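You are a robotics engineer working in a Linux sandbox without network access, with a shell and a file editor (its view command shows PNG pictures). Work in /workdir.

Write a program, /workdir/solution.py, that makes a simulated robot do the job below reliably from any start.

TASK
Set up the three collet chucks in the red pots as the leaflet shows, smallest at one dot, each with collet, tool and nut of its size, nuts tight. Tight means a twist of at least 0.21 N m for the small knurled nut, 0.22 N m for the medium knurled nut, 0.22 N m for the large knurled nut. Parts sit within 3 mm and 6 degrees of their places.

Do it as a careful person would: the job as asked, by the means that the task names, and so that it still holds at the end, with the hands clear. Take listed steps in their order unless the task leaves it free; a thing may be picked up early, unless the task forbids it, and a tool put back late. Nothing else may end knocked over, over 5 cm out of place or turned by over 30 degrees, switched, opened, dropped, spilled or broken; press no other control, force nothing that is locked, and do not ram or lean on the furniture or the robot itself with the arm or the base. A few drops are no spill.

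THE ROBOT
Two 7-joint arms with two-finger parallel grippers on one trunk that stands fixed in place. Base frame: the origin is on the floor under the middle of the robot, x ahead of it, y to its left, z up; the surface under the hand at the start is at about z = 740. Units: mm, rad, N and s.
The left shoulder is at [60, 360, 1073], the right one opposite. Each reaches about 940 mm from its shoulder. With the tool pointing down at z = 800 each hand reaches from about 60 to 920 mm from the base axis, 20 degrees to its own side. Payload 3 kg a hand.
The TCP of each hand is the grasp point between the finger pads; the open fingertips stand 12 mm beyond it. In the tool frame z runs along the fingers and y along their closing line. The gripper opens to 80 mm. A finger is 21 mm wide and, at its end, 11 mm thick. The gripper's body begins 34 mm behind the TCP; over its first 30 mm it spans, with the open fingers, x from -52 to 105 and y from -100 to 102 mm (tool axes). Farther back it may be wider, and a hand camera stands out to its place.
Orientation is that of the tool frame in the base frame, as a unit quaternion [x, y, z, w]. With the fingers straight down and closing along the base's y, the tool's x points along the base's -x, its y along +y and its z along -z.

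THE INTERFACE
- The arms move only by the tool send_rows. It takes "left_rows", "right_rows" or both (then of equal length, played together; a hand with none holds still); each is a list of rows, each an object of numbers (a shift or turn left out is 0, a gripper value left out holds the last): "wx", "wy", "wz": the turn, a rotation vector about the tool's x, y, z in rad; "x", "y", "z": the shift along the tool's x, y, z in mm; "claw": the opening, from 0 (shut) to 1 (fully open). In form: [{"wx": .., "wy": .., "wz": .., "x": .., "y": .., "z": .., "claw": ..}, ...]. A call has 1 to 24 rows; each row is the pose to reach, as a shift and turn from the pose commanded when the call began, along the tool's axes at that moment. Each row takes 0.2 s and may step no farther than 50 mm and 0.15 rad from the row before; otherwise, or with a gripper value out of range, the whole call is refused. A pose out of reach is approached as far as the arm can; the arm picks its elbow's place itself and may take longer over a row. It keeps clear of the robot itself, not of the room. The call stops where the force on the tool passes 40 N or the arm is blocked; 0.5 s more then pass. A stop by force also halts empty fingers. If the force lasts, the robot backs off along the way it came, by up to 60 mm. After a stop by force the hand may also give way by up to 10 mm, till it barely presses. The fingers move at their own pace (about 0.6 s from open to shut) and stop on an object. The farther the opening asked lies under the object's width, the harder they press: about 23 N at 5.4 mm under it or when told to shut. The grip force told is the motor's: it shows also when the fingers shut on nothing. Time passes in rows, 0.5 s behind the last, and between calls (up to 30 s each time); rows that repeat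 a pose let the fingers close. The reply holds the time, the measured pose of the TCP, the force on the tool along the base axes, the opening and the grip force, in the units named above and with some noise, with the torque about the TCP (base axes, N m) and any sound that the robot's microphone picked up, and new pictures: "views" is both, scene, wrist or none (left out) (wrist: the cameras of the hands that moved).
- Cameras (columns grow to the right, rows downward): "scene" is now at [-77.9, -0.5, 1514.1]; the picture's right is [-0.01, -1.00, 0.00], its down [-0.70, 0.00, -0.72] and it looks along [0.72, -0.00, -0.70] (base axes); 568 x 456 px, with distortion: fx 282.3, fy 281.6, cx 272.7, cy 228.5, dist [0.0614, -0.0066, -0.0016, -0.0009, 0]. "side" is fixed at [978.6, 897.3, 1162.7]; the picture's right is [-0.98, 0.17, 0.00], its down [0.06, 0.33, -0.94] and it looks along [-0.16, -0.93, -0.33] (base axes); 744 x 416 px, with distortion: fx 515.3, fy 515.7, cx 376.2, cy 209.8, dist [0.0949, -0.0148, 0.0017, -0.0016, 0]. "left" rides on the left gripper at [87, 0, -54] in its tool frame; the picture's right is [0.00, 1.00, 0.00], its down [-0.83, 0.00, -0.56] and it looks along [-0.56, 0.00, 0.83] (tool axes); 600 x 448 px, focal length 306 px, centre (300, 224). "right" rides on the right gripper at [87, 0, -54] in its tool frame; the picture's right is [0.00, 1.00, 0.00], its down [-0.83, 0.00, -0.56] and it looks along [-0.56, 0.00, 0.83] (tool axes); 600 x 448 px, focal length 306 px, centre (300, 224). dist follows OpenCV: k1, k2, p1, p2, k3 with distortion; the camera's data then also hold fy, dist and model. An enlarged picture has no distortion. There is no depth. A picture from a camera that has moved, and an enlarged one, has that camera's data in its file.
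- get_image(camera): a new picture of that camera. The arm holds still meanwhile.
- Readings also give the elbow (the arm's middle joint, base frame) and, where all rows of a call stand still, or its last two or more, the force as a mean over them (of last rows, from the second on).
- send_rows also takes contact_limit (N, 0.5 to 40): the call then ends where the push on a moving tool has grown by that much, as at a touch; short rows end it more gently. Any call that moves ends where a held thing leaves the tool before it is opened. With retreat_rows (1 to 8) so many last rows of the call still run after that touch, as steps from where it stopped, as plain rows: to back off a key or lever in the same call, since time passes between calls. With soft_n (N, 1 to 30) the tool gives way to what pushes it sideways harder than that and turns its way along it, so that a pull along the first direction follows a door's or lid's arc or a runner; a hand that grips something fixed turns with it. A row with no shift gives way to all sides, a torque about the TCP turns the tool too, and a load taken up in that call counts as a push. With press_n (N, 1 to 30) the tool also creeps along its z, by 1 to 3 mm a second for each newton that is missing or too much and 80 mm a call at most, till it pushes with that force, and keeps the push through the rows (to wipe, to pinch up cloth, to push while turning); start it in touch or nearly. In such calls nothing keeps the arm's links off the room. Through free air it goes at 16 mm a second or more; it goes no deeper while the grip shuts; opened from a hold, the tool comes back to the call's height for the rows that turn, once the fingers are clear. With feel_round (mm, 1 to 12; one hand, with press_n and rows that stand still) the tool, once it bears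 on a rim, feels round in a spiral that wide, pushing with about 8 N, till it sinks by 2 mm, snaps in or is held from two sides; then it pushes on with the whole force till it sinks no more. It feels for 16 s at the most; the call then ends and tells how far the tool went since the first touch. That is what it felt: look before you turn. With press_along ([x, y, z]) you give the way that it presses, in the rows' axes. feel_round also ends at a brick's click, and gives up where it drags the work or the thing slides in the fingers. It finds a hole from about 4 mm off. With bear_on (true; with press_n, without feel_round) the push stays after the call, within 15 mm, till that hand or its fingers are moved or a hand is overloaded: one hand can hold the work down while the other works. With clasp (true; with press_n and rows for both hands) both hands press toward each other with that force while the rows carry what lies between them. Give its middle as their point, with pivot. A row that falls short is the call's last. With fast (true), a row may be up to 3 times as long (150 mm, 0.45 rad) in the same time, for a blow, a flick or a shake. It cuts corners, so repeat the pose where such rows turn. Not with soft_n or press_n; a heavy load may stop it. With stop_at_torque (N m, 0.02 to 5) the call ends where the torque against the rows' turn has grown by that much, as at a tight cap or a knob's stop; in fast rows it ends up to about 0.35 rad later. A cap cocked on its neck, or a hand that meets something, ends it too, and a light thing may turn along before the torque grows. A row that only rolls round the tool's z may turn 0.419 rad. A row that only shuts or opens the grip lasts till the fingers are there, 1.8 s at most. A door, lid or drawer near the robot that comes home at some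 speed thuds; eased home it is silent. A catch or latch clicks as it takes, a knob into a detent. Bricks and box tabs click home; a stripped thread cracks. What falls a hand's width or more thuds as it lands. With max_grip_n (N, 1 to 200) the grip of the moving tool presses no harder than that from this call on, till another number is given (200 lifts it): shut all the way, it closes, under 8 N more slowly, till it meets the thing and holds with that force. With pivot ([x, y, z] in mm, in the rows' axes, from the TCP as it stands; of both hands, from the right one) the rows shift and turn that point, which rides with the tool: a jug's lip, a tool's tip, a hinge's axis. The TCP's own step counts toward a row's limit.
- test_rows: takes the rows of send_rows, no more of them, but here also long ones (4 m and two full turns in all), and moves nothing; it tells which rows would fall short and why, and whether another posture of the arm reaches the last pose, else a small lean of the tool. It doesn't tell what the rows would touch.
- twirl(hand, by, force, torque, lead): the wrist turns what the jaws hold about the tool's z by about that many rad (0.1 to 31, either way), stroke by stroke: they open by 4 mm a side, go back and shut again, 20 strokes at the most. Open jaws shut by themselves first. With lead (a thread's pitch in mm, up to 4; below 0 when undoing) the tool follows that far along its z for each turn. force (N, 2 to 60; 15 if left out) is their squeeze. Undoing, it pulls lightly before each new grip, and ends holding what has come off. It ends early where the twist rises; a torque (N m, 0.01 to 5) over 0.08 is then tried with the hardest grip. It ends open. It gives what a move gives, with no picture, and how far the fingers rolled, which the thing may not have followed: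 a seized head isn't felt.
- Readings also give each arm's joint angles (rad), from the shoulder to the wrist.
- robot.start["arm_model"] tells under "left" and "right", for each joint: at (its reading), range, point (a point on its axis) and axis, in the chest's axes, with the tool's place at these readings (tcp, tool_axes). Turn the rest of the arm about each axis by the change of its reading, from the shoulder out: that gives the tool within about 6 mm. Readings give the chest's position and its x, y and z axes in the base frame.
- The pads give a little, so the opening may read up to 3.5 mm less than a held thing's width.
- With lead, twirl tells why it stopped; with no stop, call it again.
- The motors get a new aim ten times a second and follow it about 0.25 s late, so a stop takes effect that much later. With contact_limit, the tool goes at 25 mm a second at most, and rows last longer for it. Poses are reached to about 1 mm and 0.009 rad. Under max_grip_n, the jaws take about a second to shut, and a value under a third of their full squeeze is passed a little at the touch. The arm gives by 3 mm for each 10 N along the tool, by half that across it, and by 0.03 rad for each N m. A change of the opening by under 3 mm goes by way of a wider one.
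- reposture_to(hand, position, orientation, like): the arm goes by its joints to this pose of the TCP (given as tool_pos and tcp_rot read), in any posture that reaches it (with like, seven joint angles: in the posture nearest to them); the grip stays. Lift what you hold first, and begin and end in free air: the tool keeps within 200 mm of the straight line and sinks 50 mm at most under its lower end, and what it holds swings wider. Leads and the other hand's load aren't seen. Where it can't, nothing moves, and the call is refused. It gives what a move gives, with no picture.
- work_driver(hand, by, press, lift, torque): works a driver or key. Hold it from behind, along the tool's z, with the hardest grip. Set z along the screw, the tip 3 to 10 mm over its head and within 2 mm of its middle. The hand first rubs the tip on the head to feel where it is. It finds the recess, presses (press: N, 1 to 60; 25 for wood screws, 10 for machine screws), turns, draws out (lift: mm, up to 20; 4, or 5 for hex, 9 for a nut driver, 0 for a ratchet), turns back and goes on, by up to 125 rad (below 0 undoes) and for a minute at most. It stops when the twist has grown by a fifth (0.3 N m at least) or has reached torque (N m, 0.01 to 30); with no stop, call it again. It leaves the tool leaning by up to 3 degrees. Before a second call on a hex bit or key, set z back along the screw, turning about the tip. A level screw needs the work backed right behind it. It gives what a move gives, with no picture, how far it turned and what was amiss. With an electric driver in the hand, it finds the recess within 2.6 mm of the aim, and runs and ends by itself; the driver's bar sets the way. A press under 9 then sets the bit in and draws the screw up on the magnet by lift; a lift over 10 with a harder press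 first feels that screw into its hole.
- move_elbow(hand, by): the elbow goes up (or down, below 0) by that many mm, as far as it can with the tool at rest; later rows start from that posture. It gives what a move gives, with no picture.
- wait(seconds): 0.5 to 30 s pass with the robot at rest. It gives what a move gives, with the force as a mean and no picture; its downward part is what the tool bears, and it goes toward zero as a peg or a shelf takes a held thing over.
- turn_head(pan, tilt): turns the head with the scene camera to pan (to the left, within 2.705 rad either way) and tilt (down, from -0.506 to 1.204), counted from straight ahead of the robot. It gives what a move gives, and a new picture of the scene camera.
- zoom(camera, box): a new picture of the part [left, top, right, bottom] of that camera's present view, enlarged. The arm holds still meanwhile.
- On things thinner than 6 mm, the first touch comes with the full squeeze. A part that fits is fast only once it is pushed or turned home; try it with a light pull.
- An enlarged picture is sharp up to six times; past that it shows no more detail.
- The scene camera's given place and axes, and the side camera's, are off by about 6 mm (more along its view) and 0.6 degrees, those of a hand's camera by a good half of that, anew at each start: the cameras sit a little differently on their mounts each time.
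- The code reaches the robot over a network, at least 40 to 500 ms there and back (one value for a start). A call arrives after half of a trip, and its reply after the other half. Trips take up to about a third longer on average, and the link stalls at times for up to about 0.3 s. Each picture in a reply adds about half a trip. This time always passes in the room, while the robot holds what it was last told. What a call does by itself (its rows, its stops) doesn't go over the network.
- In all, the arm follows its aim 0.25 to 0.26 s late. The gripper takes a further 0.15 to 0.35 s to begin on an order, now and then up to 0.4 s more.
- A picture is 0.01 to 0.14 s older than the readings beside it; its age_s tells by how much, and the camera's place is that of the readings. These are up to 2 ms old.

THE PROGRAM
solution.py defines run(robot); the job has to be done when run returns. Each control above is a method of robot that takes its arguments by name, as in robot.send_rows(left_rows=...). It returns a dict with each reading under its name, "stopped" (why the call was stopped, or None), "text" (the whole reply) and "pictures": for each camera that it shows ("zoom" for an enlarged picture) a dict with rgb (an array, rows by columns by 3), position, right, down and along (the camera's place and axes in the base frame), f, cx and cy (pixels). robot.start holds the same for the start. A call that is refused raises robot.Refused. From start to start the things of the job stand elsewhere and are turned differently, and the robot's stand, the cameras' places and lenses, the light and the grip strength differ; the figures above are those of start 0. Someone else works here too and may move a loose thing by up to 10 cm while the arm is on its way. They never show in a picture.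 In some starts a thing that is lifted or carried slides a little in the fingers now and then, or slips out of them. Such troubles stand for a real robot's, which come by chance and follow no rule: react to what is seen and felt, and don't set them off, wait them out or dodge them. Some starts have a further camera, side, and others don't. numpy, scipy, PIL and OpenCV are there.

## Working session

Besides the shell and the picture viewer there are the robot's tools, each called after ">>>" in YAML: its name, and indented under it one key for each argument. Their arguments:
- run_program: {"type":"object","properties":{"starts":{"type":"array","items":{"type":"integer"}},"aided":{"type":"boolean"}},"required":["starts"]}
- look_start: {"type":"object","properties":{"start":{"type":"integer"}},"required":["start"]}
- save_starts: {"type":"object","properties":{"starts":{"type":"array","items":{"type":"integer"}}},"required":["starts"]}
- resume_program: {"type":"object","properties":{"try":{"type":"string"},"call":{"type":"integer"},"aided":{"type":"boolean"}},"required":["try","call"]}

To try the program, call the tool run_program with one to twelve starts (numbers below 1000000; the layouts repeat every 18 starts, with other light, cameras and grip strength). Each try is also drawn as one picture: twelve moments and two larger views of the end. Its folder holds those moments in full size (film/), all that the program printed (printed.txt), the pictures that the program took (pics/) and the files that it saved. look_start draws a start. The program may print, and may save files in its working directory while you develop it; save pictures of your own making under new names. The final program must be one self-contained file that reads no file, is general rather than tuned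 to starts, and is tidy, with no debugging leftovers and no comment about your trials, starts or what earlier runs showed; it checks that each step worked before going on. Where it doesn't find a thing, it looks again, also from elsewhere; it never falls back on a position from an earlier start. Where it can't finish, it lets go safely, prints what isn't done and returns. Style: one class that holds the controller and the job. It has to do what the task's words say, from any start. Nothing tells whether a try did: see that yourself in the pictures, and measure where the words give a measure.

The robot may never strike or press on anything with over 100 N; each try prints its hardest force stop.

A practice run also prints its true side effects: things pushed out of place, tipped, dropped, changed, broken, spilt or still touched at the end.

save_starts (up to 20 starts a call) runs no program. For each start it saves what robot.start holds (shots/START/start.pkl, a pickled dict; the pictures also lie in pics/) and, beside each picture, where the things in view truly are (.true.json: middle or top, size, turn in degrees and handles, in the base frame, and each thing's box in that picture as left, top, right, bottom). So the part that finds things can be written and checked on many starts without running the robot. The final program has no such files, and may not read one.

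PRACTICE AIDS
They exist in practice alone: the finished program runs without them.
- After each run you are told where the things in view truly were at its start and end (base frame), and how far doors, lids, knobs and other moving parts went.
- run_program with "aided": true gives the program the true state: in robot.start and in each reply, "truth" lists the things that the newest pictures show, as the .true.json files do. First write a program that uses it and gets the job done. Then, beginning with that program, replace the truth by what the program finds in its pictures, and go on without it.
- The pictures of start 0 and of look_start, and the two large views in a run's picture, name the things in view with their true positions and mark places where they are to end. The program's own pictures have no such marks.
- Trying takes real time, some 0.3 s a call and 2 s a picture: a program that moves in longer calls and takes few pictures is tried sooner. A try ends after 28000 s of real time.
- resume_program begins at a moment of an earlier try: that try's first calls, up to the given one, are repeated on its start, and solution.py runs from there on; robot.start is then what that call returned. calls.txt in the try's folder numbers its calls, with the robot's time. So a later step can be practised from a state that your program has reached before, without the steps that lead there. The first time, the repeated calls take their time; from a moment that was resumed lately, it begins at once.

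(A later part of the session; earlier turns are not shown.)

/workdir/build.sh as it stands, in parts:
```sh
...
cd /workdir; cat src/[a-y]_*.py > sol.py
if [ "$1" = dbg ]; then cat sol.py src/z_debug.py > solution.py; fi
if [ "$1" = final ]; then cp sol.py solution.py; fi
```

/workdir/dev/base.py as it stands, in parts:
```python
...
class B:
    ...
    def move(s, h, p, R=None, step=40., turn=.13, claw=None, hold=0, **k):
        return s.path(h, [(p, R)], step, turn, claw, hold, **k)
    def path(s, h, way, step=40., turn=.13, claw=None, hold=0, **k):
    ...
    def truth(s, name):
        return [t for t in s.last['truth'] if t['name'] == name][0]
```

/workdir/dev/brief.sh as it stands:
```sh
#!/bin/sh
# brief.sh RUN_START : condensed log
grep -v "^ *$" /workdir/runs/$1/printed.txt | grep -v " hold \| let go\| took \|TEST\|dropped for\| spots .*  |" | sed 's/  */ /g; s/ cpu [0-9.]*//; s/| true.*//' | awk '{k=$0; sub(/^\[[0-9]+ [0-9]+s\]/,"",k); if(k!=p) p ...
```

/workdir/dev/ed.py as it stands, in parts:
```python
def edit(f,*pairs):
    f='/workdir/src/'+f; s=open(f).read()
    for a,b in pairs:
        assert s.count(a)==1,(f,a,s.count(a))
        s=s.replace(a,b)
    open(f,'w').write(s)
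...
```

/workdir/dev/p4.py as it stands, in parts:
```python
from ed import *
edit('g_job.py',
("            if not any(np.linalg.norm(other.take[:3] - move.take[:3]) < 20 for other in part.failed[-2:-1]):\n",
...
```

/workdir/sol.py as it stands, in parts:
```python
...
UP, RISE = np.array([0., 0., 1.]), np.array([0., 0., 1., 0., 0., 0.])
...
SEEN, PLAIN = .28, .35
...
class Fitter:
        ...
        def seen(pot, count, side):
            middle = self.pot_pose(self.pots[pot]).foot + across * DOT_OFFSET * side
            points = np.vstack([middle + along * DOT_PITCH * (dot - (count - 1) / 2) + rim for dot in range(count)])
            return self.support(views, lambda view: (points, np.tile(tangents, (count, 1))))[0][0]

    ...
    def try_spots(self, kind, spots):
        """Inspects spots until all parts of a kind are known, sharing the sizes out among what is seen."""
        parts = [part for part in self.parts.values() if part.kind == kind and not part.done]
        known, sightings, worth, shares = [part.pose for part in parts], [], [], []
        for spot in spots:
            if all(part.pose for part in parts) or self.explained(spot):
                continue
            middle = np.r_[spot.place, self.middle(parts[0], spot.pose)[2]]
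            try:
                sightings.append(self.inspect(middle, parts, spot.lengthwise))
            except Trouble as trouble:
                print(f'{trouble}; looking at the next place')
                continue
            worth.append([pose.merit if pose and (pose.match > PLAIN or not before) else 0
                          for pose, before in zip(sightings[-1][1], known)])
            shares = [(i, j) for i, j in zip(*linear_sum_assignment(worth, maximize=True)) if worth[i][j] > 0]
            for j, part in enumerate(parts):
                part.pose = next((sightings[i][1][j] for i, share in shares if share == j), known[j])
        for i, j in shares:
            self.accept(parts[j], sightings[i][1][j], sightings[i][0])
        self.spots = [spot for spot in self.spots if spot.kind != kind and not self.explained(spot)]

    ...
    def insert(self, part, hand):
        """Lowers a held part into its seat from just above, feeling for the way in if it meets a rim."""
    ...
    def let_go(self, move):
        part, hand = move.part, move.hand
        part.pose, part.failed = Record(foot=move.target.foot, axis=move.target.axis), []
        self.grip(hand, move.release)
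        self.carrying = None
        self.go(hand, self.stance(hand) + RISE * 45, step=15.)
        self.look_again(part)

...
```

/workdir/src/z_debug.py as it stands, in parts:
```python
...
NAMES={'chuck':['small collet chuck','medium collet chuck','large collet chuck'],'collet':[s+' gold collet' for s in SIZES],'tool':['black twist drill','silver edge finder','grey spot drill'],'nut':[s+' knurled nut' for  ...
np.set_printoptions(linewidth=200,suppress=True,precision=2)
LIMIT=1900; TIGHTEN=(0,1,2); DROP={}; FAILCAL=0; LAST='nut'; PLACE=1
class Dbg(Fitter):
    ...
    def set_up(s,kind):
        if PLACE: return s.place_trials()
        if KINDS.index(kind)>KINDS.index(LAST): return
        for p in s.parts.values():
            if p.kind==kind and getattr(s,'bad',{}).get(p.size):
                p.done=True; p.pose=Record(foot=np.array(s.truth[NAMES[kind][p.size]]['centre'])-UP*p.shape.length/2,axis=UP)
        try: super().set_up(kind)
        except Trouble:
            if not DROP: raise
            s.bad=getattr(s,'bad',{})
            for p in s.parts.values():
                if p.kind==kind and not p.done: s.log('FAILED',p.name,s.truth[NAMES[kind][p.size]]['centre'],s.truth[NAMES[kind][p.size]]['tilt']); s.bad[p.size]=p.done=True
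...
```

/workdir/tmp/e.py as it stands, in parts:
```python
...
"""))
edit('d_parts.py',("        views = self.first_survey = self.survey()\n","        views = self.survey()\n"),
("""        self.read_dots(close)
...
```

```bash
cd /workdir; export OMP_NUM_THREADS=1 OPENBLAS_NUM_THREADS=1
python3 - <<'E'
import sys; sys.path.insert(0,'dev')
from ed import *
edit('d_parts.py',("""            worth.append([pose.merit if pose and (pose.match > PLAIN or not before) else 0
                          for pose, before in zip(sightings[-1][1], known)])
""","""            worth.append([pose.merit if pose and (not before or pose.match > max(PLAIN, before.match + .12)) else 0
                          for pose, before in zip(sightings[-1][1], known)])
"""),
('''        """Inspects spots until all parts of a kind are known, sharing the sizes out among what is seen."""
''','''        """Inspects spots until all parts of a kind are known, sharing the sizes out among what is seen.

        A part that is already known is given a new place only if it fits clearly better there.
        """
'''))
edit('g_job.py',("part.pose, part.failed = Record(foot=move.target.foot, axis=move.target.axis), []","part.pose, part.failed = Record(foot=move.target.foot, axis=move.target.axis, match=0.), []"))
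edit('z_debug.py',("LIMIT=1900; TIGHTEN=(0,1,2); DROP={}; FAILCAL=0; LAST='nut'; PLACE=1","LIMIT=4200; TIGHTEN=(0,1,2); DROP={'tool':1,'collet':1}; FAILCAL=0; LAST='tool'; PLACE=0"),
("p.pose=Record(foot=np.array(s.truth[NAMES[kind][p.size]]['centre'])-UP*p.shape.length/2,axis=UP)","p.pose=Record(foot=np.array(s.truth[NAMES[kind][p.size]]['centre'])-UP*p.shape.length/2,axis=UP,match=.5)"))
E
./build.sh dbg; python3 dev/lint.py; awk 'length>120{print FILENAME": "FNR}' sol.py; cat src/e_move.py
```

```text
unused local read_dots view
unused local find_fixtures view
UNDEFINED follow gap
UNDEFINED follow step
unread field None
1831 lines
    # ---------------------------------------------------------------- moving

    def call(self, name, **arguments):
        try:
            reply = getattr(self.robot, name)(**arguments)
        except self.robot.Refused as refusal:
            raise Trouble(f'{name} was refused: {refusal}') from refusal
        self.state.update({key: value for key, value in reply.items() if key.startswith(tuple(HANDS))})
        return reply

    def tool(self, hand):
        """The measured place and axes of a hand's TCP."""
        return (np.array(self.state[f'{hand}_tool_pos'], float),
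                Rotation.from_quat(self.state[f'{hand}_tcp_rot']).as_matrix())

    def stance(self, hand):
        """The measured pose as x, y, z, yaw, lean and cant, the yaw counted the way the wrist is wound."""
        place, axes = self.tool(hand)
        yaw, lean, cant = angles_of(axes)
        wound = self.bearing(hand, place) + HANDS[hand] * self.state[f'{hand}_joint angles'][6]
        return np.r_[place, wound + wrap(yaw - wound), lean, cant]

    @staticmethod
    def bearing(hand, places):
        return np.arctan2(places[..., 1] - SHOULDER[1] * HANDS[hand], places[..., 0] - SHOULDER[0])

    def rows(self, hand, stances):
        place, axes = self.tool(hand)
        shifts = (stances[:, :3] - place) @ axes
        turns = Rotation.from_matrix(axes.T @ attitude(stances[:, 3:])).as_rotvec()
        for before, vector in zip(turns, turns[1:]):
            if np.linalg.norm(vector - before) > np.pi:
                vector -= 2 * np.pi * unit(vector)
        return [dict(zip(('x', 'y', 'z', 'wx', 'wy', 'wz'), map(float, row))) for row in np.c_[shifts, turns]]

    @staticmethod
    def spaced(corners, step, angle):
        """Stances along a line through corners, at most step and angle apart."""
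        stances = []
        for a, b in zip(corners, corners[1:]):
            count = max(np.linalg.norm(b[:3] - a[:3]) / step, np.linalg.norm(b[3:] - a[3:]) / angle, 1)
            stances += list(np.linspace(a, b, int(np.ceil(count - 1e-6)) + 1)[1:])
        return np.array(stances)

    def follow(self, hand, *corners, step=42., gap=None, **options):
        """Moves through stances and gives the reason for a stop, if there was one."""
        stances = self.spaced([self.stance(hand), *corners], step, .125)
        for part in np.array_split(stances, np.ceil(len(stances) / 21)):
            lead_in = self.spaced([self.stance(hand), part[0]], step * 1.1, .1)
            if len(lead_in) > 4:
                return 'it fell behind'
            rows = self.rows(hand, np.vstack([lead_in, part[1:]]))
            if gap is not None:
                rows[0]['claw'] = min(gap / 80, 1.)
            stopped = self.call('send_rows', **{f'{hand}_rows': rows}, **options)['stopped']
            if stopped:
                return stopped
        return None

    def go(self, hand, *corners, **options):
        """Moves through free air."""
        for way in (corners, corners[-1:]):
            stopped = self.follow(hand, *way, **options)
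            error = self.stance(hand) - corners[-1]
            if stopped or np.linalg.norm(error[:3]) > 25:
                break
            if np.linalg.norm(error[:3]) < 8 and np.linalg.norm(wrap(error[3:])) < .08:
                return
        raise Trouble(f'the {hand} hand did not get through: {stopped or "out of reach"}')

    def trim(self, hand, stance, tolerance=.3):
        """Takes out what error a move has left."""
        for _ in range(3):
            error = self.stance(hand) - stance
            if np.linalg.norm(error[:2]) < tolerance and np.linalg.norm(error[3:]) < .012:
                break
            self.go(hand, stance)

    def press(self, hand, rows, **options):
        """Plays rows while bearing down lightly."""
        self.call('send_rows', **{f'{hand}_rows': rows}, press_n=6, press_along=list(-self.tool(hand)[1][2]), **options)

    def grip(self, hand, gap):
        self.call('send_rows', **{f'{hand}_rows': [{'claw': min(gap / 80, 1.)}]})
        return self.state[f'{hand}_finger_gap']

    def bends(self, hand, start, goal):
        """Corners of the way between two stances, on which the hand is drawn in from far out before it turns."""
        ends = np.array([start, goal])
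        beyond = np.linalg.norm(ends[:, :2] - SHOULDER[:2] * (1, HANDS[hand]), axis=1) - TURNING_REACH
        ends[:, :3] -= heading(self.bearing(hand, ends)) * beyond[:, None]
        return [start, *ends[beyond > 0], goal]

    def route(self, hand, start, goal, load=None):
        """Corners of a way that clears everything between two stances, and loose parts wherever they may be."""
        loose = max([0] + [part.shape.length for part in self.parts.values() if not part.done and part.kind != 'tool'])
        line = np.vstack([start, self.spaced(self.bends(hand, start, goal), 20., .06)])
        needed = line[:, 2] - self.headroom(hand, line, 80., WIDE, load, loose)
        needed[[0, -1]] = np.maximum(needed[[0, -1]], line[[0, -1], 2])
        needed = np.maximum.reduce([needed, np.r_[needed[1:], 0], np.r_[0, needed[:-1]]])
        line[:, 2] = np.minimum(np.maximum.accumulate(needed), np.maximum.accumulate(needed[::-1])[::-1])
        return [*line[:-1:2], line[-1], goal]

    def make_way(self, hand):
        for other in HANDS:
            if other != hand and not self.parked(other):
                self.park(other)

    def travel(self, hand, goal, load=None, **options):
        self.make_way(hand)
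        *way, goal = self.route(hand, self.stance(hand), goal, load)
        self.go(hand, *way, **options)
        self.lift_elbow(hand)
        self.go(hand, goal, **options)

    def lift_elbow(self, hand):
        """Brings the elbow back up where it has drifted aside."""
        sag = self.posture(hand, self.stance(hand)[None]).elbows[0][0, 2] - self.state[f'{hand}_elbow'][2]
        if sag > 12:
            self.call('move_elbow', hand=hand, by=float(sag))

    @staticmethod
    def parking(hand):
        return np.r_[PARK * (1, HANDS[hand], 1), -.6 * HANDS[hand], 0, 0]

    def parked(self, hand):
        return np.linalg.norm(self.stance(hand)[:3] - self.parking(hand)[:3]) < 30

    def park(self, hand):
        self.go(hand, *self.route(hand, self.stance(hand), self.parking(hand)))
        self.lift_elbow(hand)

    def reachable(self, hand, *stances):
        """Whether the arm can get from where it is to each of these stances in turn, over the top."""
        self.make_way(hand)
        corners = [self.stance(hand)]
        for stance in stances:
            height = max(corners[-1][2], stance[2])
            corners += [*self.bends(hand, *(np.r_[end[:2], height, end[3:]] for end in (corners[-1], stance))), stance]
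        way = self.spaced(corners, 400., .9)
        return 'fall short' not in self.call('test_rows', **{f'{hand}_rows': self.rows(hand, way[:24])})['text']

    # ---------------------------------------------------------------- room for the arm

    def chart(self, part=None, counts=(True, True, True)):
        """Draws up the height maps: one of what may hide a part, and one each for the fingers, hand and arm.

        counts tells for which of the three the part itself is in the way. A lost part may stand in any pot.
        """
        def add(heights, things):
            heights = heights.copy()
            for thing in things:
                if thing and thing.pose:
                    points = placed(thing.shape.cloud, thing.pose)
                    np.maximum.at(heights, self.cells(points), (points[:, 2] - TABLE).astype(np.float32))
            return heights

        self.heights = add(self.ground, [other for other in self.parts.values() if other is not part])
        lost = [other for other in self.parts.values()
                if other.first and (other.doubtful or not other.pose) and other.tries < MOST_TRIES]
        rest = add(self.heights, self.spots + [spot for other in lost for spot in self.pot_spots(other)])
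        whole = add(rest, [part])
        self.layers, self.widened = [whole if count else rest for count in counts], {}

    def height_near(self, layer, radius, points):
        if (layer, radius) not in self.widened:
            disc = cv2.getStructuringElement(cv2.MORPH_ELLIPSE, (2 * round(radius / CELL) + 1,) * 2)
            self.widened[layer, radius] = cv2.dilate(self.layers[layer], disc)
        return TABLE + self.widened[layer, radius][self.cells(points)]

    @staticmethod
    def posture(hand, stances):
        """The places and angles of the wrist of an arm that has its elbow up, and where the elbow may sway to."""
        axes, shoulder = attitude(stances[:, 3:]), SHOULDER * (1, HANDS[hand], 1)
        z = axes[..., 2]
        flange = stances[:, :3] - WRIST_BACK * z
        wrist = flange - WRIST_ASIDE * unit((flange - shoulder) * (1, 1, 0))
        for _ in range(3):
            ray = wrist - shoulder
            span, level = np.linalg.norm(ray, axis=1), unit(ray * (1, 1, 0))
            corner = np.arccos(np.clip((span ** 2 + FOREARM ** 2 - UPPER_ARM ** 2) / (2 * span * FOREARM), -1, 1))
            pitch = (np.arcsin(unit(ray)[:, 2]) - corner - FOREARM_KINK)[:, None]
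            forearm = level * np.cos(pitch) + UP * np.sin(pitch)
            bend = np.arccos((forearm * z).sum(1))
            aside = unit(forearm - z * np.cos(bend)[:, None])
            wrist = flange - WRIST_ASIDE * aside
        roll = HANDS[hand] * np.arctan2(-(aside * axes[..., 1]).sum(1), -(aside * axes[..., 0]).sum(1))
        middle = np.mean(ROLL_RANGE)
        ray = unit(wrist - shoulder)
        upward, hub = unit(UP - ray * ray[:, 2:]), wrist - ray * FOREARM * np.cos(corner)[:, None]
        upward = upward * FOREARM * np.sin(corner)[:, None]
        elbows = [hub + upward * np.cos(sway) + np.cross(upward, ray) * np.sin(sway)
                  for sway in (0, -ELBOW_SWAY, ELBOW_SWAY)]
        return Record(wrist=wrist, flange=flange, elbows=elbows, forearm=forearm, bend=bend,
                      roll=middle + wrap(roll - middle), span=np.linalg.norm(wrist - shoulder, axis=1),
                      flipped=((UP * np.cos(pitch) - level * np.sin(pitch)) * z).sum(1) > 0)

    def strain(self, hand, stances):
        """How awkward each stance is for the arm (infinite if out of reach); winds the yaws the wrist's way."""
        arm = self.posture(hand, stances)
        wound = self.bearing(hand, stances) + HANDS[hand] * arm.roll
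        stances[:, 3] = wound + wrap(stances[:, 3] - wound)
        play = np.minimum(arm.roll - ROLL_RANGE[0], ROLL_RANGE[1] - arm.roll)
        strain = ((np.maximum(arm.span - 635, 0) / 36) ** 2 + np.maximum(.6 - play, 0) * 2 +
                  np.maximum(.7 - arm.bend, 0) * 3 + 3 * arm.flipped)
        return np.where((arm.span < 704) & (arm.span > 230) & (play > .12) & (arm.bend > .25), strain, np.inf)

    def headroom(self, hand, stances, gap, margins, load=None, least=0.):
        """How far each stance could sink before the fingers, hand, load or arm come too near anything."""
        gap = np.broadcast_to(gap, len(stances))
        if not 0 < len(stances) <= 200:
            return np.array([room for i in range(0, len(stances), 200)
                             for room in self.headroom(hand, stances[i:i + 200], gap[i:i + 200], margins, load, least)])
        axes, arm = attitude(stances[:, 3:]), self.posture(hand, stances)
        body = self.body if load is None else np.vstack([self.body, load])
        finger = self.finger + gap[:, None, None] * (0, .5, 0)
        joints = [arm.flange + axes[..., 2] * 40, arm.flange - axes[..., 2] * 30, (arm.flange + arm.wrist) / 2,
                  *(arm.wrist - arm.forearm * along for along in range(0, 300, 60))]
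        clouds = [stances[:, None, :3] + points @ axes.transpose(0, 2, 1)
                  for points in (np.hstack([finger, finger * (1, -1, 1)]), body)]
        joints += [(elbow + arm.wrist) / 2 for elbow in arm.elbows]
        housing = arm.wrist + HOUSING_ASIDE * HANDS[hand] * unit(np.cross(axes[..., 2], arm.forearm))
        balls = ((joints, ARM_RADIUS), (arm.elbows, ELBOW_RADIUS),
                 ([housing - arm.forearm * along for along in (0, 50, 100)], HOUSING_RADIUS))
        clouds.append(np.hstack([at[:, None] + radius * self.bowl for places, radius in balls for at in places]))
        return np.min([(cloud[..., 2] - above - np.maximum(self.height_near(layer, aside, cloud), TABLE + least)).min(1)
                       for layer, (cloud, (aside, above)) in enumerate(zip(clouds, margins))], 0)
```

>>> run_program:
  starts: [20,22,25,26,28,30]
  aided: true

```text
start 20: the program ran to its end; ended at 1710 s after 1178 calls; force stops 0; side effects: none; picture: runs/041_start20/film.png
truly, at the start (base frame, mm): small collet chuck middle [678.0, 59.0, 791.0], turned -129.0 degrees; small gold collet middle [680.0, -213.0, 754.0], turned -170.0 degrees; black twist drill middle [710.0, -386.0, 778.0], turned -90.0 degrees; medium collet chuck middle [797.0, -6.0, 791.0], turned 160.0 degrees; medium gold collet middle [559.0, -421.0, 756.0], turned -137.0 degrees; silver edge finder middle [710.0, -274.0, 780.0], turned -50.0 degrees; large collet chuck middle [480.0, 98.0, 791.0], turned -58.0 degrees; large gold collet middle [503.0, -123.0, 757.0], turned 98.0 degrees; grey spot drill middle [710.0, -330.0, 781.0], turned -10.0 degrees; small knurled nut middle [444.0, -410.0, 751.0], turned 76.0 degrees; medium knurled nut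 middle [508.0, -192.0, 751.0], turned -56.0 degrees; large knurled nut middle [467.0, -327.0, 751.0], turned -162.0 degrees
truly, at the end (base frame, mm): small collet chuck middle [620.0, 40.0, 805.0], turned -90.0 degrees; small gold collet middle [620.0, 40.0, 852.0], turned 132.0 degrees; black twist drill middle [620.0, 40.0, 871.0], turned 72.0 degrees; medium collet chuck middle [620.0, -50.0, 805.0], turned 90.0 degrees; medium gold collet middle [620.0, -50.0, 850.0], turned -151.0 degrees; silver edge finder middle [621.0, -50.0, 869.0], turned -52.0 degrees; large collet chuck middle [620.0, -140.0, 805.0], turned -89.0 degrees; large gold collet middle [620.0, -140.0, 849.0], turned 98.0 degrees; grey spot drill middle [620.0, -140.0, 868.0], turned -14.0 degrees; small knurled nut middle [444.0, -410.0, 751.0], turned 76.0 degrees; medium knurled nut middle [508.0, -192.0, 751.0], turned -56.0 degrees; large knurled nut middle [467.0, -327.0, 751.0], turned -162.0 degrees
1.2 cpu 1.4
[1153 1679s]  took 11.0 25.3 N
[1158 1683s]  hold [ 621. -140.  922.] t0 m0.00 E[ 0.7 -2.   0. ] tt4 | seen [ 621. -141.  923.] t0 m0.60 E[ 1.2 -2.6  0.8] tt4
[1163 1689s]  let go [ 620.5  -140.8   899.5    -1.04    0.18    0.  ]
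[1176 1704s]  = large tool [ 620. -140.  868.] t0 m0.49 E[ 0.1 -0.2  0. ] tt0
Not done: small nut, medium nut, large nut
                                                                                                                                                                                                                                                                                                                                                                                                                                                                                                                                                                                                                                                                                                                                                                                                                                                                                                                                                                                                                                                                                                                                                                                                                                                                                                                                                                                                                                                                                                                                                                                                                                                                                                                                                                                                                                                                                                                                                                                                                                                                                                                                                                                    
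END 407 MB 1178 1710.0 +++++++++---

start 22: the program ran to its end; ended at 2499 s after 1342 calls; force stops 0; side effects: none; picture: runs/041_start22/film.png
truly, at the start (base frame, mm): small collet chuck middle [629.0, 294.0, 791.0], turned 173.0 degrees; small gold collet middle [701.0, -322.0, 754.0], turned 36.0 degrees; black twist drill middle [660.0, -386.0, 778.0], turned -90.0 degrees; medium collet chuck middle [656.0, 139.0, 791.0], turned 143.0 degrees; medium gold collet middle [584.0, -379.0, 756.0], turned -18.0 degrees; silver edge finder middle [660.0, -274.0, 780.0], turned -50.0 degrees; large collet chuck middle [402.0, 81.0, 791.0], turned -126.0 degrees; large gold collet middle [662.0, -169.0, 757.0], turned -19.0 degrees; grey spot drill middle [660.0, -330.0, 781.0], turned -10.0 degrees; small knurled nut middle [487.0, -450.0, 751.0], turned -173.0 degrees; medium knurled nut middle [412.0, -208.0, 751.0], turned -145.0 degrees; large knurled nut middle [431.0, -352.0, 751.0], turned -159.0 degrees; leaflet middle [815.0, -53.0, 873.0], turned -89.0 degrees
truly, at the end (base frame, mm): small collet chuck middle [571.0, 40.0, 805.0], turned 90.0 degrees; small gold collet middle [571.0, 40.0, 852.0], turned 37.0 degrees; black twist drill middle [662.0, -76.0, 744.0], turned -27.0 degrees; medium collet chuck middle [570.0, -50.0, 805.0], turned 90.0 degrees; medium gold collet middle [570.0, -50.0, 850.0], turned 27.0 degrees; silver edge finder middle [571.0, -50.0, 869.0], turned 77.0 degrees; large collet chuck middle [570.0, -140.0, 805.0], turned -90.0 degrees; large gold collet middle [570.0, -140.0, 849.0], turned 93.0 degrees; grey spot drill middle [570.0, -140.0, 868.0], turned -129.0 degrees; small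 knurled nut middle [487.0, -450.0, 751.0], turned -173.0 degrees; medium knurled nut middle [412.0, -208.0, 751.0], turned -145.0 degrees; large knurled nut middle [431.0, -352.0, 751.0], turned -159.0 degrees
.4 -0.3 -0.1] tt90
[1337 2461s] NOPLAN small tool
no way was found to grip the small tool; trying again
[1338 2489s] FAILED small tool [662.0, -76.0, 744.0] 90
[1341 2497s] SHORT right [ 350.  -520.  1080.     0.6    0.     0. ] [-1.7  -0.4  -4.4  -0.   -0.01  0.  ] [0.12, -0.829, -0.559, 2.683, -0.417, 1.232, -0.731]
Not done: small nut, medium nut, large nut
                                                                                                                                                                                                                                                                                                                                                                                                                                                                                                                                                                                                                                                                                                                                                                                                                                                                                                                                                                                                                                                                                                                                                                                                                                                                                                                                                                                                                                                                                                                                                                                                                                                                                                                                                                                                                                                                                                  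                                                                                                                                                                                                                                                                                  
END 465 MB 1342 2498.6 +++++++++---

start 25: the program ran to its end; ended at 1582 s after 1084 calls; force stops 0; side effects: none; picture: runs/041_start25/film.png
truly, at the start (base frame, mm): small collet chuck middle [727.0, 75.0, 791.0], turned 81.0 degrees; small gold collet middle [660.0, -206.0, 754.0], turned 129.0 degrees; black twist drill middle [710.0, -336.0, 778.0], turned -90.0 degrees; medium collet chuck middle [748.0, 148.0, 791.0], turned -158.0 degrees; medium gold collet middle [678.0, -427.0, 756.0], turned -88.0 degrees; silver edge finder middle [710.0, -224.0, 780.0], turned -50.0 degrees; large collet chuck middle [488.0, 109.0, 762.0], turned -108.0 degrees; large gold collet middle [600.0, -224.0, 762.0], turned -90.0 degrees; grey spot drill middle [710.0, -280.0, 781.0], turned -10.0 degrees; small knurled nut middle [525.0, -235.0, 751.0], turned 174.0 degrees; medium knurled nut middle [498.0, -152.0, 751.0], turned 123.0 degrees; large knurled nut middle [519.0, -325.0, 751.0], turned 87.0 degrees
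truly, at the end (base frame, mm): small collet chuck middle [620.0, 90.0, 805.0], turned 90.0 degrees; small gold collet middle [620.0, 90.0, 852.0], turned -83.0 degrees; black twist drill middle [620.0, 90.0, 871.0], turned 89.0 degrees; medium collet chuck middle [620.0, 0.0, 805.0], turned 90.0 degrees; medium gold collet middle [620.0, -1.0, 850.0], turned -127.0 degrees; silver edge finder middle [620.0, 0.0, 869.0], turned -47.0 degrees; large collet chuck middle [620.0, -90.0, 805.0], turned -90.0 degrees; large gold collet middle [621.0, -90.0, 849.0], turned -90.0 degrees; grey spot drill middle [621.0, -90.0, 868.0], turned -10.0 degrees; small knurled nut middle [525.0, -235.0, 751.0], turned 174.0 degrees; medium knurled nut middle [498.0, -152.0, 751.0], turned 123.0 degrees; large knurled nut middle [519.0, -325.0, 751.0], turned 87.0 degrees
  ] 28 28 cost 0.1 cpu 0.5
[1057 1545s]  took 10.6 37.6 N
[1062 1551s]  hold [621. -89. 921.] t0 m0.00 E[-0.3  0.6  0.2] tt0 | seen [623. -89. 920.] t0 m0.75 E[ 1.6  1.3 -0.7] tt0
[1068 1558s]  let go [620.4  -90.1  889.4    0.53  -0.01  -0.  ]
[1081 1573s]  = large tool [621. -90. 868.] t0 m0.44 E[-0.1 -0.   0. ] tt0
Not done: small nut, medium nut, large nut
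                                                                                                                                                                                                                                                                                                                                                                                                                                                                                                                                                                                                                                                                                                                                                                                                                                                                                                                                                                                                                                                                                                                                                                                                                                                                                                                                                                                                                                                                                                                                                                                                                                                                                                                                                                                                                                                                                                                                                                                                                                                                                                                                                                                    
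END 407 MB 1084 1582.2 +++++++++---

start 26: the program ran to its end; ended at 1904 s after 1028 calls; force stops 0; side effects: none; picture: runs/041_start26/film.png
truly, at the start (base frame, mm): small collet chuck middle [519.0, 305.0, 791.0], turned -154.0 degrees; small gold collet middle [486.0, -34.0, 754.0], turned -167.0 degrees; black twist drill middle [660.0, -186.0, 778.0], turned -90.0 degrees; medium collet chuck middle [667.0, 194.0, 791.0], turned -56.0 degrees; medium gold collet middle [545.0, -282.0, 756.0], turned 139.0 degrees; silver edge finder middle [660.0, -74.0, 780.0], turned -50.0 degrees; large collet chuck middle [418.0, 233.0, 791.0], turned 94.0 degrees; large gold collet middle [570.0, -17.0, 752.0], turned -15.0 degrees; grey spot drill middle [660.0, -130.0, 781.0], turned -10.0 degrees; small knurled nut middle [428.0, -227.0, 751.0], turned 161.0 degrees; medium knurled nut middle [430.0, -22.0, 751.0], turned -114.0 degrees; large knurled nut middle [448.0, -92.0, 751.0], turned -153.0 degrees; leaflet middle [874.0, 67.0, 873.0], turned -101.0 degrees
truly, at the end (base frame, mm): small collet chuck middle [570.0, 240.0, 805.0], turned -90.0 degrees; small gold collet middle [570.0, 240.0, 852.0], turned -168.0 degrees; black twist drill middle [569.0, 240.0, 871.0], turned 70.0 degrees; medium collet chuck middle [571.0, 150.0, 805.0], turned -90.0 degrees; medium gold collet middle [570.0, 150.0, 850.0], turned -53.0 degrees; silver edge finder middle [570.0, 150.0, 869.0], turned -82.0 degrees; large collet chuck middle [570.0, 60.0, 805.0], turned 90.0 degrees; large gold collet middle [570.0, 61.0, 849.0], turned 112.0 degrees; grey spot drill middle [570.0, 61.0, 868.0], turned -13.0 degrees; small knurled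 nut middle [428.0, -227.0, 751.0], turned 161.0 degrees; medium knurled nut middle [430.0, -22.0, 751.0], turned -114.0 degrees; large knurled nut middle [448.0, -92.0, 751.0], turned -153.0 degrees
 at [569.3   61.2  932.7    2.62  -0.    -0.  ]
dropped for practice; trying again
[1015 1878s] insp tool [ 660. -130.  781.]  cpu 0.5
[1015 1878s] spots tool (570,60)0 | true [[569.0, 240.0, 871.0], [570.0, 150.0, 869.0], [570.0, 61.0, 868.0]]
[1026 1896s]  = large tool [570.  61. 868.] t0 m0.55 E[-0.5 -0.1  0. ] tt0
Not done: small nut, medium nut, large nut
                                                                                                                                                                                                                                                                                                                                                                                                                                                                                                                                                                                                                                                                                                                                                                                                                                                                                                                                                                                                                                                                                                                                                                                                                                                                                                                                                                                                                                                                                                                                                                                                                                                                                                                                                                                                                                                                                                             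                                                                                                                                                                                                                                                                       
END 409 MB 1028 1903.3 +++++++++---

start 28: the program ran to its end; ended at 1825 s after 1177 calls; force stops 0; side effects: none; picture: runs/041_start28/film.png
truly, at the start (base frame, mm): small collet chuck middle [665.0, 245.0, 791.0], turned -51.0 degrees; small gold collet middle [600.0, -180.0, 759.0], turned -90.0 degrees; black twist drill middle [710.0, -236.0, 778.0], turned -90.0 degrees; medium collet chuck middle [722.0, 106.0, 791.0], turned 53.0 degrees; medium gold collet middle [569.0, -241.0, 756.0], turned -18.0 degrees; silver edge finder middle [710.0, -124.0, 780.0], turned -50.0 degrees; large collet chuck middle [519.0, 242.0, 791.0], turned -124.0 degrees; large gold collet middle [535.0, -74.0, 757.0], turned 174.0 degrees; grey spot drill middle [710.0, -180.0, 781.0], turned -10.0 degrees; small knurled nut middle [507.0, -245.0, 751.0], turned 172.0 degrees; medium knurled nut middle [448.0, 24.0, 751.0], turned 92.0 degrees; large knurled nut middle [453.0, -133.0, 751.0], turned -5.0 degrees
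truly, at the end (base frame, mm): small collet chuck middle [620.0, 190.0, 805.0], turned -90.0 degrees; small gold collet middle [620.0, 190.0, 852.0], turned -4.0 degrees; black twist drill middle [620.0, 190.0, 871.0], turned -113.0 degrees; medium collet chuck middle [620.0, 100.0, 805.0], turned 90.0 degrees; medium gold collet middle [620.0, 100.0, 850.0], turned -21.0 degrees; silver edge finder middle [620.0, 100.0, 869.0], turned -49.0 degrees; large collet chuck middle [620.0, 10.0, 805.0], turned -90.0 degrees; large gold collet middle [539.0, 110.0, 757.0], turned -49.0 degrees; grey spot drill middle [710.0, -180.0, 781.0], turned -10.0 degrees; small knurled nut middle [507.0, -245.0, 751.0], turned 172.0 degrees; medium knurled nut middle [448.0, 24.0, 751.0], turned 92.0 degrees; large knurled nut middle [453.0, -133.0, 751.0], turned -5.0 degrees
  ] 26 26 cost 0.5 cpu 0.6
[1151 1787s]  took 8.8 31.6 N
[1156 1793s]  hold [619. 100. 922.] t0 m0.00 E[ 0.2  0.4 -0.1] tt0 | seen [620. 101. 922.] t0 m0.61 E[ 1.1  1.2 -0.5] tt0
[1160 1799s]  let go [619.7  100.2  888.8    0.53   0.    -0.  ]
[1174 1816s]  = medium tool [620. 100. 869.] t0 m0.52 E[-0.4  0.3  0. ] tt0
Not done: small nut, medium nut, large nut
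                                                                                                                                                                                                                                                                                                                                                                                                                                                                                                                                                                                                                                                                                                                                                                                                                                                                                                                                                                                                                                                                                                                                                                                                                                                                                                                                                                                                                                                                                                                                                                                                                                                                                                                                                                                                                                                                                                                                                                                                                                                                                                                                                                                    
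END 406 MB 1177 1825.0 +++++++++---

start 30: the program ran to its end; ended at 1520 s after 904 calls; force stops 0; side effects: none; picture: runs/041_start30/film.png
truly, at the start (base frame, mm): small collet chuck middle [655.0, 103.0, 791.0], turned -128.0 degrees; small gold collet middle [468.0, -131.0, 754.0], turned -102.0 degrees; black twist drill middle [660.0, -236.0, 778.0], turned -90.0 degrees; medium collet chuck middle [720.0, 228.0, 791.0], turned 30.0 degrees; medium gold collet middle [600.0, -390.0, 756.0], turned 16.0 degrees; silver edge finder middle [660.0, -124.0, 780.0], turned -50.0 degrees; large collet chuck middle [440.0, 89.0, 791.0], turned -134.0 degrees; large gold collet middle [654.0, -19.0, 757.0], turned -129.0 degrees; grey spot drill middle [660.0, -180.0, 781.0], turned -10.0 degrees; small knurled nut middle [484.0, -293.0, 751.0], turned -136.0 degrees; medium knurled nut middle [495.0, -57.0, 751.0], turned -16.0 degrees; large knurled nut middle [402.0, -83.0, 751.0], turned -88.0 degrees; leaflet middle [935.0, 48.0, 873.0], turned -85.0 degrees
truly, at the end (base frame, mm): small collet chuck middle [570.0, 190.0, 805.0], turned -91.0 degrees; small gold collet middle [571.0, 190.0, 852.0], turned -88.0 degrees; black twist drill middle [571.0, 190.0, 871.0], turned 179.0 degrees; medium collet chuck middle [570.0, 100.0, 805.0], turned 90.0 degrees; medium gold collet middle [570.0, 100.0, 850.0], turned -98.0 degrees; silver edge finder middle [570.0, 100.0, 869.0], turned -43.0 degrees; large collet chuck middle [570.0, 10.0, 805.0], turned -90.0 degrees; large gold collet middle [570.0, 10.0, 849.0], turned -128.0 degrees; grey spot drill middle [570.0, 10.0, 868.0], turned -145.0 degrees; small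 knurled nut middle [484.0, -293.0, 751.0], turned -136.0 degrees; medium knurled nut middle [495.0, -57.0, 751.0], turned -16.0 degrees; large knurled nut middle [402.0, -83.0, 751.0], turned -88.0 degrees
7] tt0 | seen [571.  10. 917.] t0 m0.52 E[ 0.6 -0.1 -4.9] tt0
[882 1482s]  hold [570.  10. 922.] t0 m0.00 E[ 0.6  0.  -4.5] tt0 | seen [569.  10. 923.] t0 m0.54 E[ 0.4 -0.  -4.4] tt0
[888 1491s]  let go [575.9    2.9  889.8   -0.79   1.13  -0.  ]
[901 1511s]  = large tool [570.  10. 868.] t0 m0.37 E[-0.1 -0.2  0. ] tt0
Not done: small nut, medium nut, large nut
                                                                                                                                                                                                                                                                                                                                                                                                                                                                                                                                                                                                                                                                                                                                                                                                                                                                                                                                                                                                                                                                                                                                                                                                                                                                                                                                                                                                                                                                                                                                                                                                                                                                                                                                                                                                                                                                                                     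                                                                                                                                                                                                                                                                               
END 409 MB 904 1519.3 +++++++++---
```

```bash
cd /workdir; sh dev/brief.sh 041_start28 170 | grep -n "large collet" | head -3; sh dev/brief.sh 041_start28 170 | awk '/PLAN large collet/{f=1} f' | head -60
```

```text
19:[272 384s] = large collet [535. -74. 757.] t0 m0.51 E[0.5 0.1 0. ] tt0
41:[479 705s] PLAN large collet left (0, 0, None) [535.47 -73.86 775.75 0. -0. 0. ] [619.72 9.69 869.09 0. -0. 0. ] 42 42 cost 1.1
65:[883 1291s] FAILED large collet [623.0, 13.0, 864.0] 53
[479 705s] PLAN large collet left (0, 0, None) [535.47 -73.86 775.75 0. -0. 0. ] [619.72 9.69 869.09 0. -0. 0. ] 42 42 cost 1.1
[490 724s] DROP at [619.1 9.7 913.5 -0. -0. 0. ]
[503 741s] insp collet [535. -74. 757.]
[503 741s] spots collet (620,10)0 
[514 756s] insp collet [620. 10. 849.]
[566 833s] spots collet (620,10)0 (620,190)0 (620,100)0 
[577 850s] insp collet [620. 10. 849.]
[577 850s] spots collet (620,10)0 
[587 862s] insp collet [620. 10. 849.]
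[641 942s] spots collet (620,10)0 (620,190)0 (620,100)0 
[651 954s] insp collet [620. 10. 849.]
[651 954s] spots collet (620,10)0 
[661 964s] insp collet [620. 10. 849.]
[717 1046s] spots collet (620,10)0 (620,190)0 (620,100)0 
[729 1064s] insp collet [620. 10. 849.]
[729 1064s] spots collet (620,10)0 
[739 1076s] insp collet [620. 10. 849.]
[747 1092s] SHORT left [ 427.25 87.75 1064.04 0.1 0.16 0. ] [-4.15 -1.65 2.96 -0. 0. 0. ] [-0.421, -0.358, 0.951, 2.269, 0.394, 1.253, 0.421]
[795 1160s] spots collet (620,10)0 (620,190)0 (620,100)0 
[807 1179s] insp collet [620. 10. 849.]
[807 1179s] spots collet (620,10)0 
[820 1199s] insp collet [620. 10. 849.]
[872 1277s] spots collet (620,10)0 (620,190)0 (620,100)0 
[883 1291s] insp collet [620. 10. 849.]
[883 1291s] FAILED large collet [623.0, 13.0, 864.0] 53
[883 1291s] spots tool (710,-180)179 (710,-236)153 (710,-124)147 (620,190)0 
[894 1306s] insp tool [ 710. -236. 778.] 0:0.53/14
[905 1320s] insp tool [ 710. -124. 778.] 1:0.50/29
[905 1320s] = small tool [ 710. -236. 778.] t0 m0.53 E[-0.5 -0.2 0. ] tt0
[905 1320s] = medium tool [ 710. -124. 780.] t0 m0.50 E[-0. 0.1 0. ] tt0
[906 1320s] PLAN small tool right (0, -15, None) [ 709.74 -237.04 796.14 1.83 -0.26 0. ] [619.78 189.36 889.14 1.05 -0.26 -0. ] 24 24 cost 1.4
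[916 1338s] DROP at [607.7 177. 935.6 1.04 -0.27 -0. ]
[929 1356s] insp tool [ 710. -236. 778.]
[929 1356s] spots tool (620,190)0 
[944 1381s] insp tool [620. 190. 871.]
[999 1464s] spots tool (538,110)0 (565,175)0 (710,-236)-60 (620,190)0 (620,100)0 (620,10)0 
[1012 1486s] insp tool [538. 110. 773.]
[1024 1506s] insp tool [565. 175. 773.] 0:0.62/55
[1024 1506s] = small tool [562. 181. 744.] t90 m0.62 E[ 0.4 0.1 -0.1] tt90
[1024 1506s] NOPLAN small tool
[1027 1543s] ESCAPE small tool left [551.4 209.71 756.52 1.94 0.55 0. ] [484.71 -75.82 756.52 -2.25 0.55 0. ] 14 cost 8.1
the hand met something beside the small tool; trying again
[1047 1578s] = small tool [562. 181. 744.] t90 m0.70 E[ 0.4 0. -0.1] tt90
[1047 1578s] NOPLAN small tool
[1050 1612s] NUDGE small tool right [564.3 185.01 767.56 -0.01 -0.35 -0.08] [-39.74 -9.97 0. ] True 0 cost 9.1
[1071 1646s] = small tool [554. 179. 744.] t91 m0.66 E[-0.1 0.3 0.2] tt90
[1074 1659s] PLAN small tool left (0, 60, None) [547.41 194.52 756.47 -0.85 -0.53 -0. ] [618.79 187.65 887.62 -2.09 1.05 0. ] 24 24 cost 13.9
the small tool sits askew in the fingers; trying again
[1104 1709s] = small tool [559. 182. 749.] t100 m0.56 E[-0.1 -0. -0.3] tt100
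[1105 1709s] PLAN small tool left (0, 70, None) [548.15 194.37 756.44 -0.86 -0.52 -0. ] [621.72 192.73 887.11 1.05 1.22 0. ] 16 24 cost 13.4
[1140 1767s] = small tool [620. 190. 871.] t0 m0.36 E[0.1 0.3 0. ] tt0
[1143 1773s] PLAN medium tool right (0, 0, None) [ 710. -123.87 800.25 0.52 -0. 0. ] [619.83 99.36 889.25 0.52 -0. 0. ] 26 26 cost 0.5
[1174 1816s] = medium tool [620. 100. 869.] t0 m0.52 E[-0.4 0.3 0. ] tt0
Not done: small nut, medium nut, large nut
END 406 MB 1177 1825.0 +++++++++---
```

```bash
cd /workdir; sh dev/brief.sh 041_start22 170 | awk '/PLAN small tool/{f=1} f' | grep -v "medium\|large" | head -70
```

```text
[586 988s] PLAN small tool right (0, -5, None) [ 660.34 -386.42 796.24 2.62 -0.09 -0. ] [570.77 39.41 889.24 2.62 -0.09 -0. ] 24 24 cost 0.5
[596 1006s] DROP at [585.9 -15.7 931.6 2.61 -0.08 0. ]
[606 1023s] SHORT right [ 700.08 -386.27 909.09 -0. 0. 0. ] [-4.68 -0.13 -1.39 0. 0. -0. ] [0.253, 0.476, -0.318, 1.874, 0.192, 0.819, -0.166]
[609 1026s] insp tool [ 660. -386. 778.]
[609 1026s] spots tool (570,39)0 
[620 1042s] insp tool [570. 39. 871.]
[673 1130s] spots tool (671,-79)0 (660,-387)-26 (570,39)0 (570,-50)0 (570,-140)0 
[683 1146s] insp tool [671. -79. 773.] 0:0.68/66
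[683 1146s] = small tool [671. -78. 745.] t91 m0.68 E[0.4 0.4 0.5] tt90
[683 1146s] NOPLAN small tool
[684 1146s] NUDGE small tool right [666.17 -84.53 768.1 -0.08 0.13 0.18] [-10.63 1.8 0. ] True 0 cost 14.5
[704 1200s] = small tool [662. -76. 744.] t90 m0.69 E[ 0.3 -0.1 0.1] tt90
[704 1200s] NOPLAN small tool
no way was found to grip the small tool; trying again
[715 1233s] = small tool [662. -76. 744.] t90 m0.67 E[ 0.5 -0. -0.1] tt90
[715 1233s] NOPLAN small tool
no way was found to grip the small tool; trying again
[726 1264s] = small tool [663. -76. 744.] t92 m0.63 E[ 0.5 -0.3 -0.3] tt90
[726 1264s] NOPLAN small tool
no way was found to grip the small tool; trying again
[737 1297s] = small tool [662. -76. 744.] t92 m0.67 E[ 0.4 -0.2 -0.3] tt90
[748 1316s] DROP at [ 609.6 -145.8 938.8 0.26 0.09 -0. ]
[761 1335s] insp tool [ 660. -274. 780.]
[761 1335s] spots tool (570,-50)0 
[772 1351s] insp tool [570. -50. 867.]
[801 1403s] SHORT left [ 350. 520. 1080. -0.6 0. 0. ] [ 2.1 4.9 -0.7 0. 0. -0. ] [-0.857, -0.716, 0.309, 2.674, 0.218, 1.173, -1.306]
[826 1440s] spots tool (660,-151)0 (660,-387)-24 (660,-275)-47 (570,-50)0 (570,-140)0 (570,39)0 
[836 1456s] insp tool [ 660. -151. 773.]
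[847 1473s] insp tool [ 660. -387. 778.]
[858 1488s] insp tool [ 660. -275. 778.]
[869 1504s] insp tool [570. -50. 867.]
[880 1520s] insp tool [ 570. -140. 867.]
[891 1537s] insp tool [570. 39. 867.]
[891 1537s] spots tool (570,-50)0 
[902 1552s] insp tool [570. -50. 867.]
[941 1620s] SHORT right [ 587.58 -224.2 1048.27 -1.1 0.38 0. ] [-4.38 0.1 -1.17 -0. 0. 0. ] [-0.07, 0.073, 0.215, 2.042, 0.382, 1.182, 1.073]
[957 1643s] spots tool (660,-151)0 (660,-387)-28 (660,-275)-44 (570,-50)0 (570,-140)0 (570,39)0 
[967 1660s] insp tool [ 660. -151. 773.] 1:0.61/75
[1047 1822s] DROP at [ 570.5 -140.6 943.8 0.26 0.08 0. ]
[1060 1841s] insp tool [ 660. -330. 781.]
[1060 1841s] spots tool (570,-140)0 
[1071 1856s] insp tool [ 570. -140. 865.]
[1099 1906s] SHORT left [ 350. 520. 1080. -0.6 0. 0. ] [-0.9 3.9 5. -0. 0. -0.01] [-0.688, -0.705, 0.154, 2.672, 0.106, 1.176, -1.211]
[1104 1914s] SHORT right [ 427.25 -87.75 1064.04 -0.1 0.16 0. ] [-4.25 3.45 -1.94 -0. -0. -0. ] [0.093, -0.223, 0.494, 2.29, 0.215, 1.182, 0.579]
[1124 1946s] spots tool (589,-248)0 (660,-387)-56 (660,-331)-55 (660,-275)-57 (570,-140)0 (570,39)0 (570,-50)0 
[1135 1964s] insp tool [ 589. -248. 773.] 0:0.32/18 2:0.59/64
[1214 2124s] send_rows None [581.1, -147.2, 887.5] [-0.3, 1.8, 3.8] 10.8 
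[1228 2144s] NOPLAN small tool
no way was found to grip the small tool; trying again
[1238 2172s] = small tool [663. -76. 743.] t92 m0.58 E[ 0.7 -0.2 -0.6] tt90
[1238 2172s] NOPLAN small tool
no way was found to grip the small tool; trying again
[1249 2203s] = small tool [662. -76. 743.] t92 m0.68 E[ 0.5 -0.1 -0.6] tt90
[1249 2203s] NOPLAN small tool
no way was found to grip the small tool; trying again
[1252 2225s] SHORT right [ 600.98 -137.62 896.95 0.79 0. 0. ] [-0.18 -4.28 -1.45 0. -0. -0. ] [0.356, 0.344, 0.028, 2.098, -0.019, 0.698, -0.391]
[1260 2233s] = small tool [662. -76. 744.] t92 m0.67 E[ 0.2 -0.2 0. ] tt90
[1260 2233s] NOPLAN small tool
no way was found to grip the small tool; trying again
[1271 2262s] = small tool [663. -76. 744.] t92 m0.63 E[ 0.5 -0.2 -0.3] tt90
[1271 2262s] NOPLAN small tool
no way was found to grip the small tool; trying again
[1282 2292s] = small tool [663. -76. 744.] t92 m0.59 E[ 0.6 -0. -0.5] tt90
[1282 2292s] NOPLAN small tool
no way was found to grip the small tool; trying again
[1293 2323s] = small tool [663. -76. 743.] t92 m0.55 E[ 0.6 -0.2 -0.5] tt90
[1293 2323s] NOPLAN small tool
no way was found to grip the small tool; trying again
[1304 2355s] = small tool [662. -76. 744.] t92 m0.67 E[ 0.4 -0.1 -0.2] tt90
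[1304 2355s] NOPLAN small tool
```

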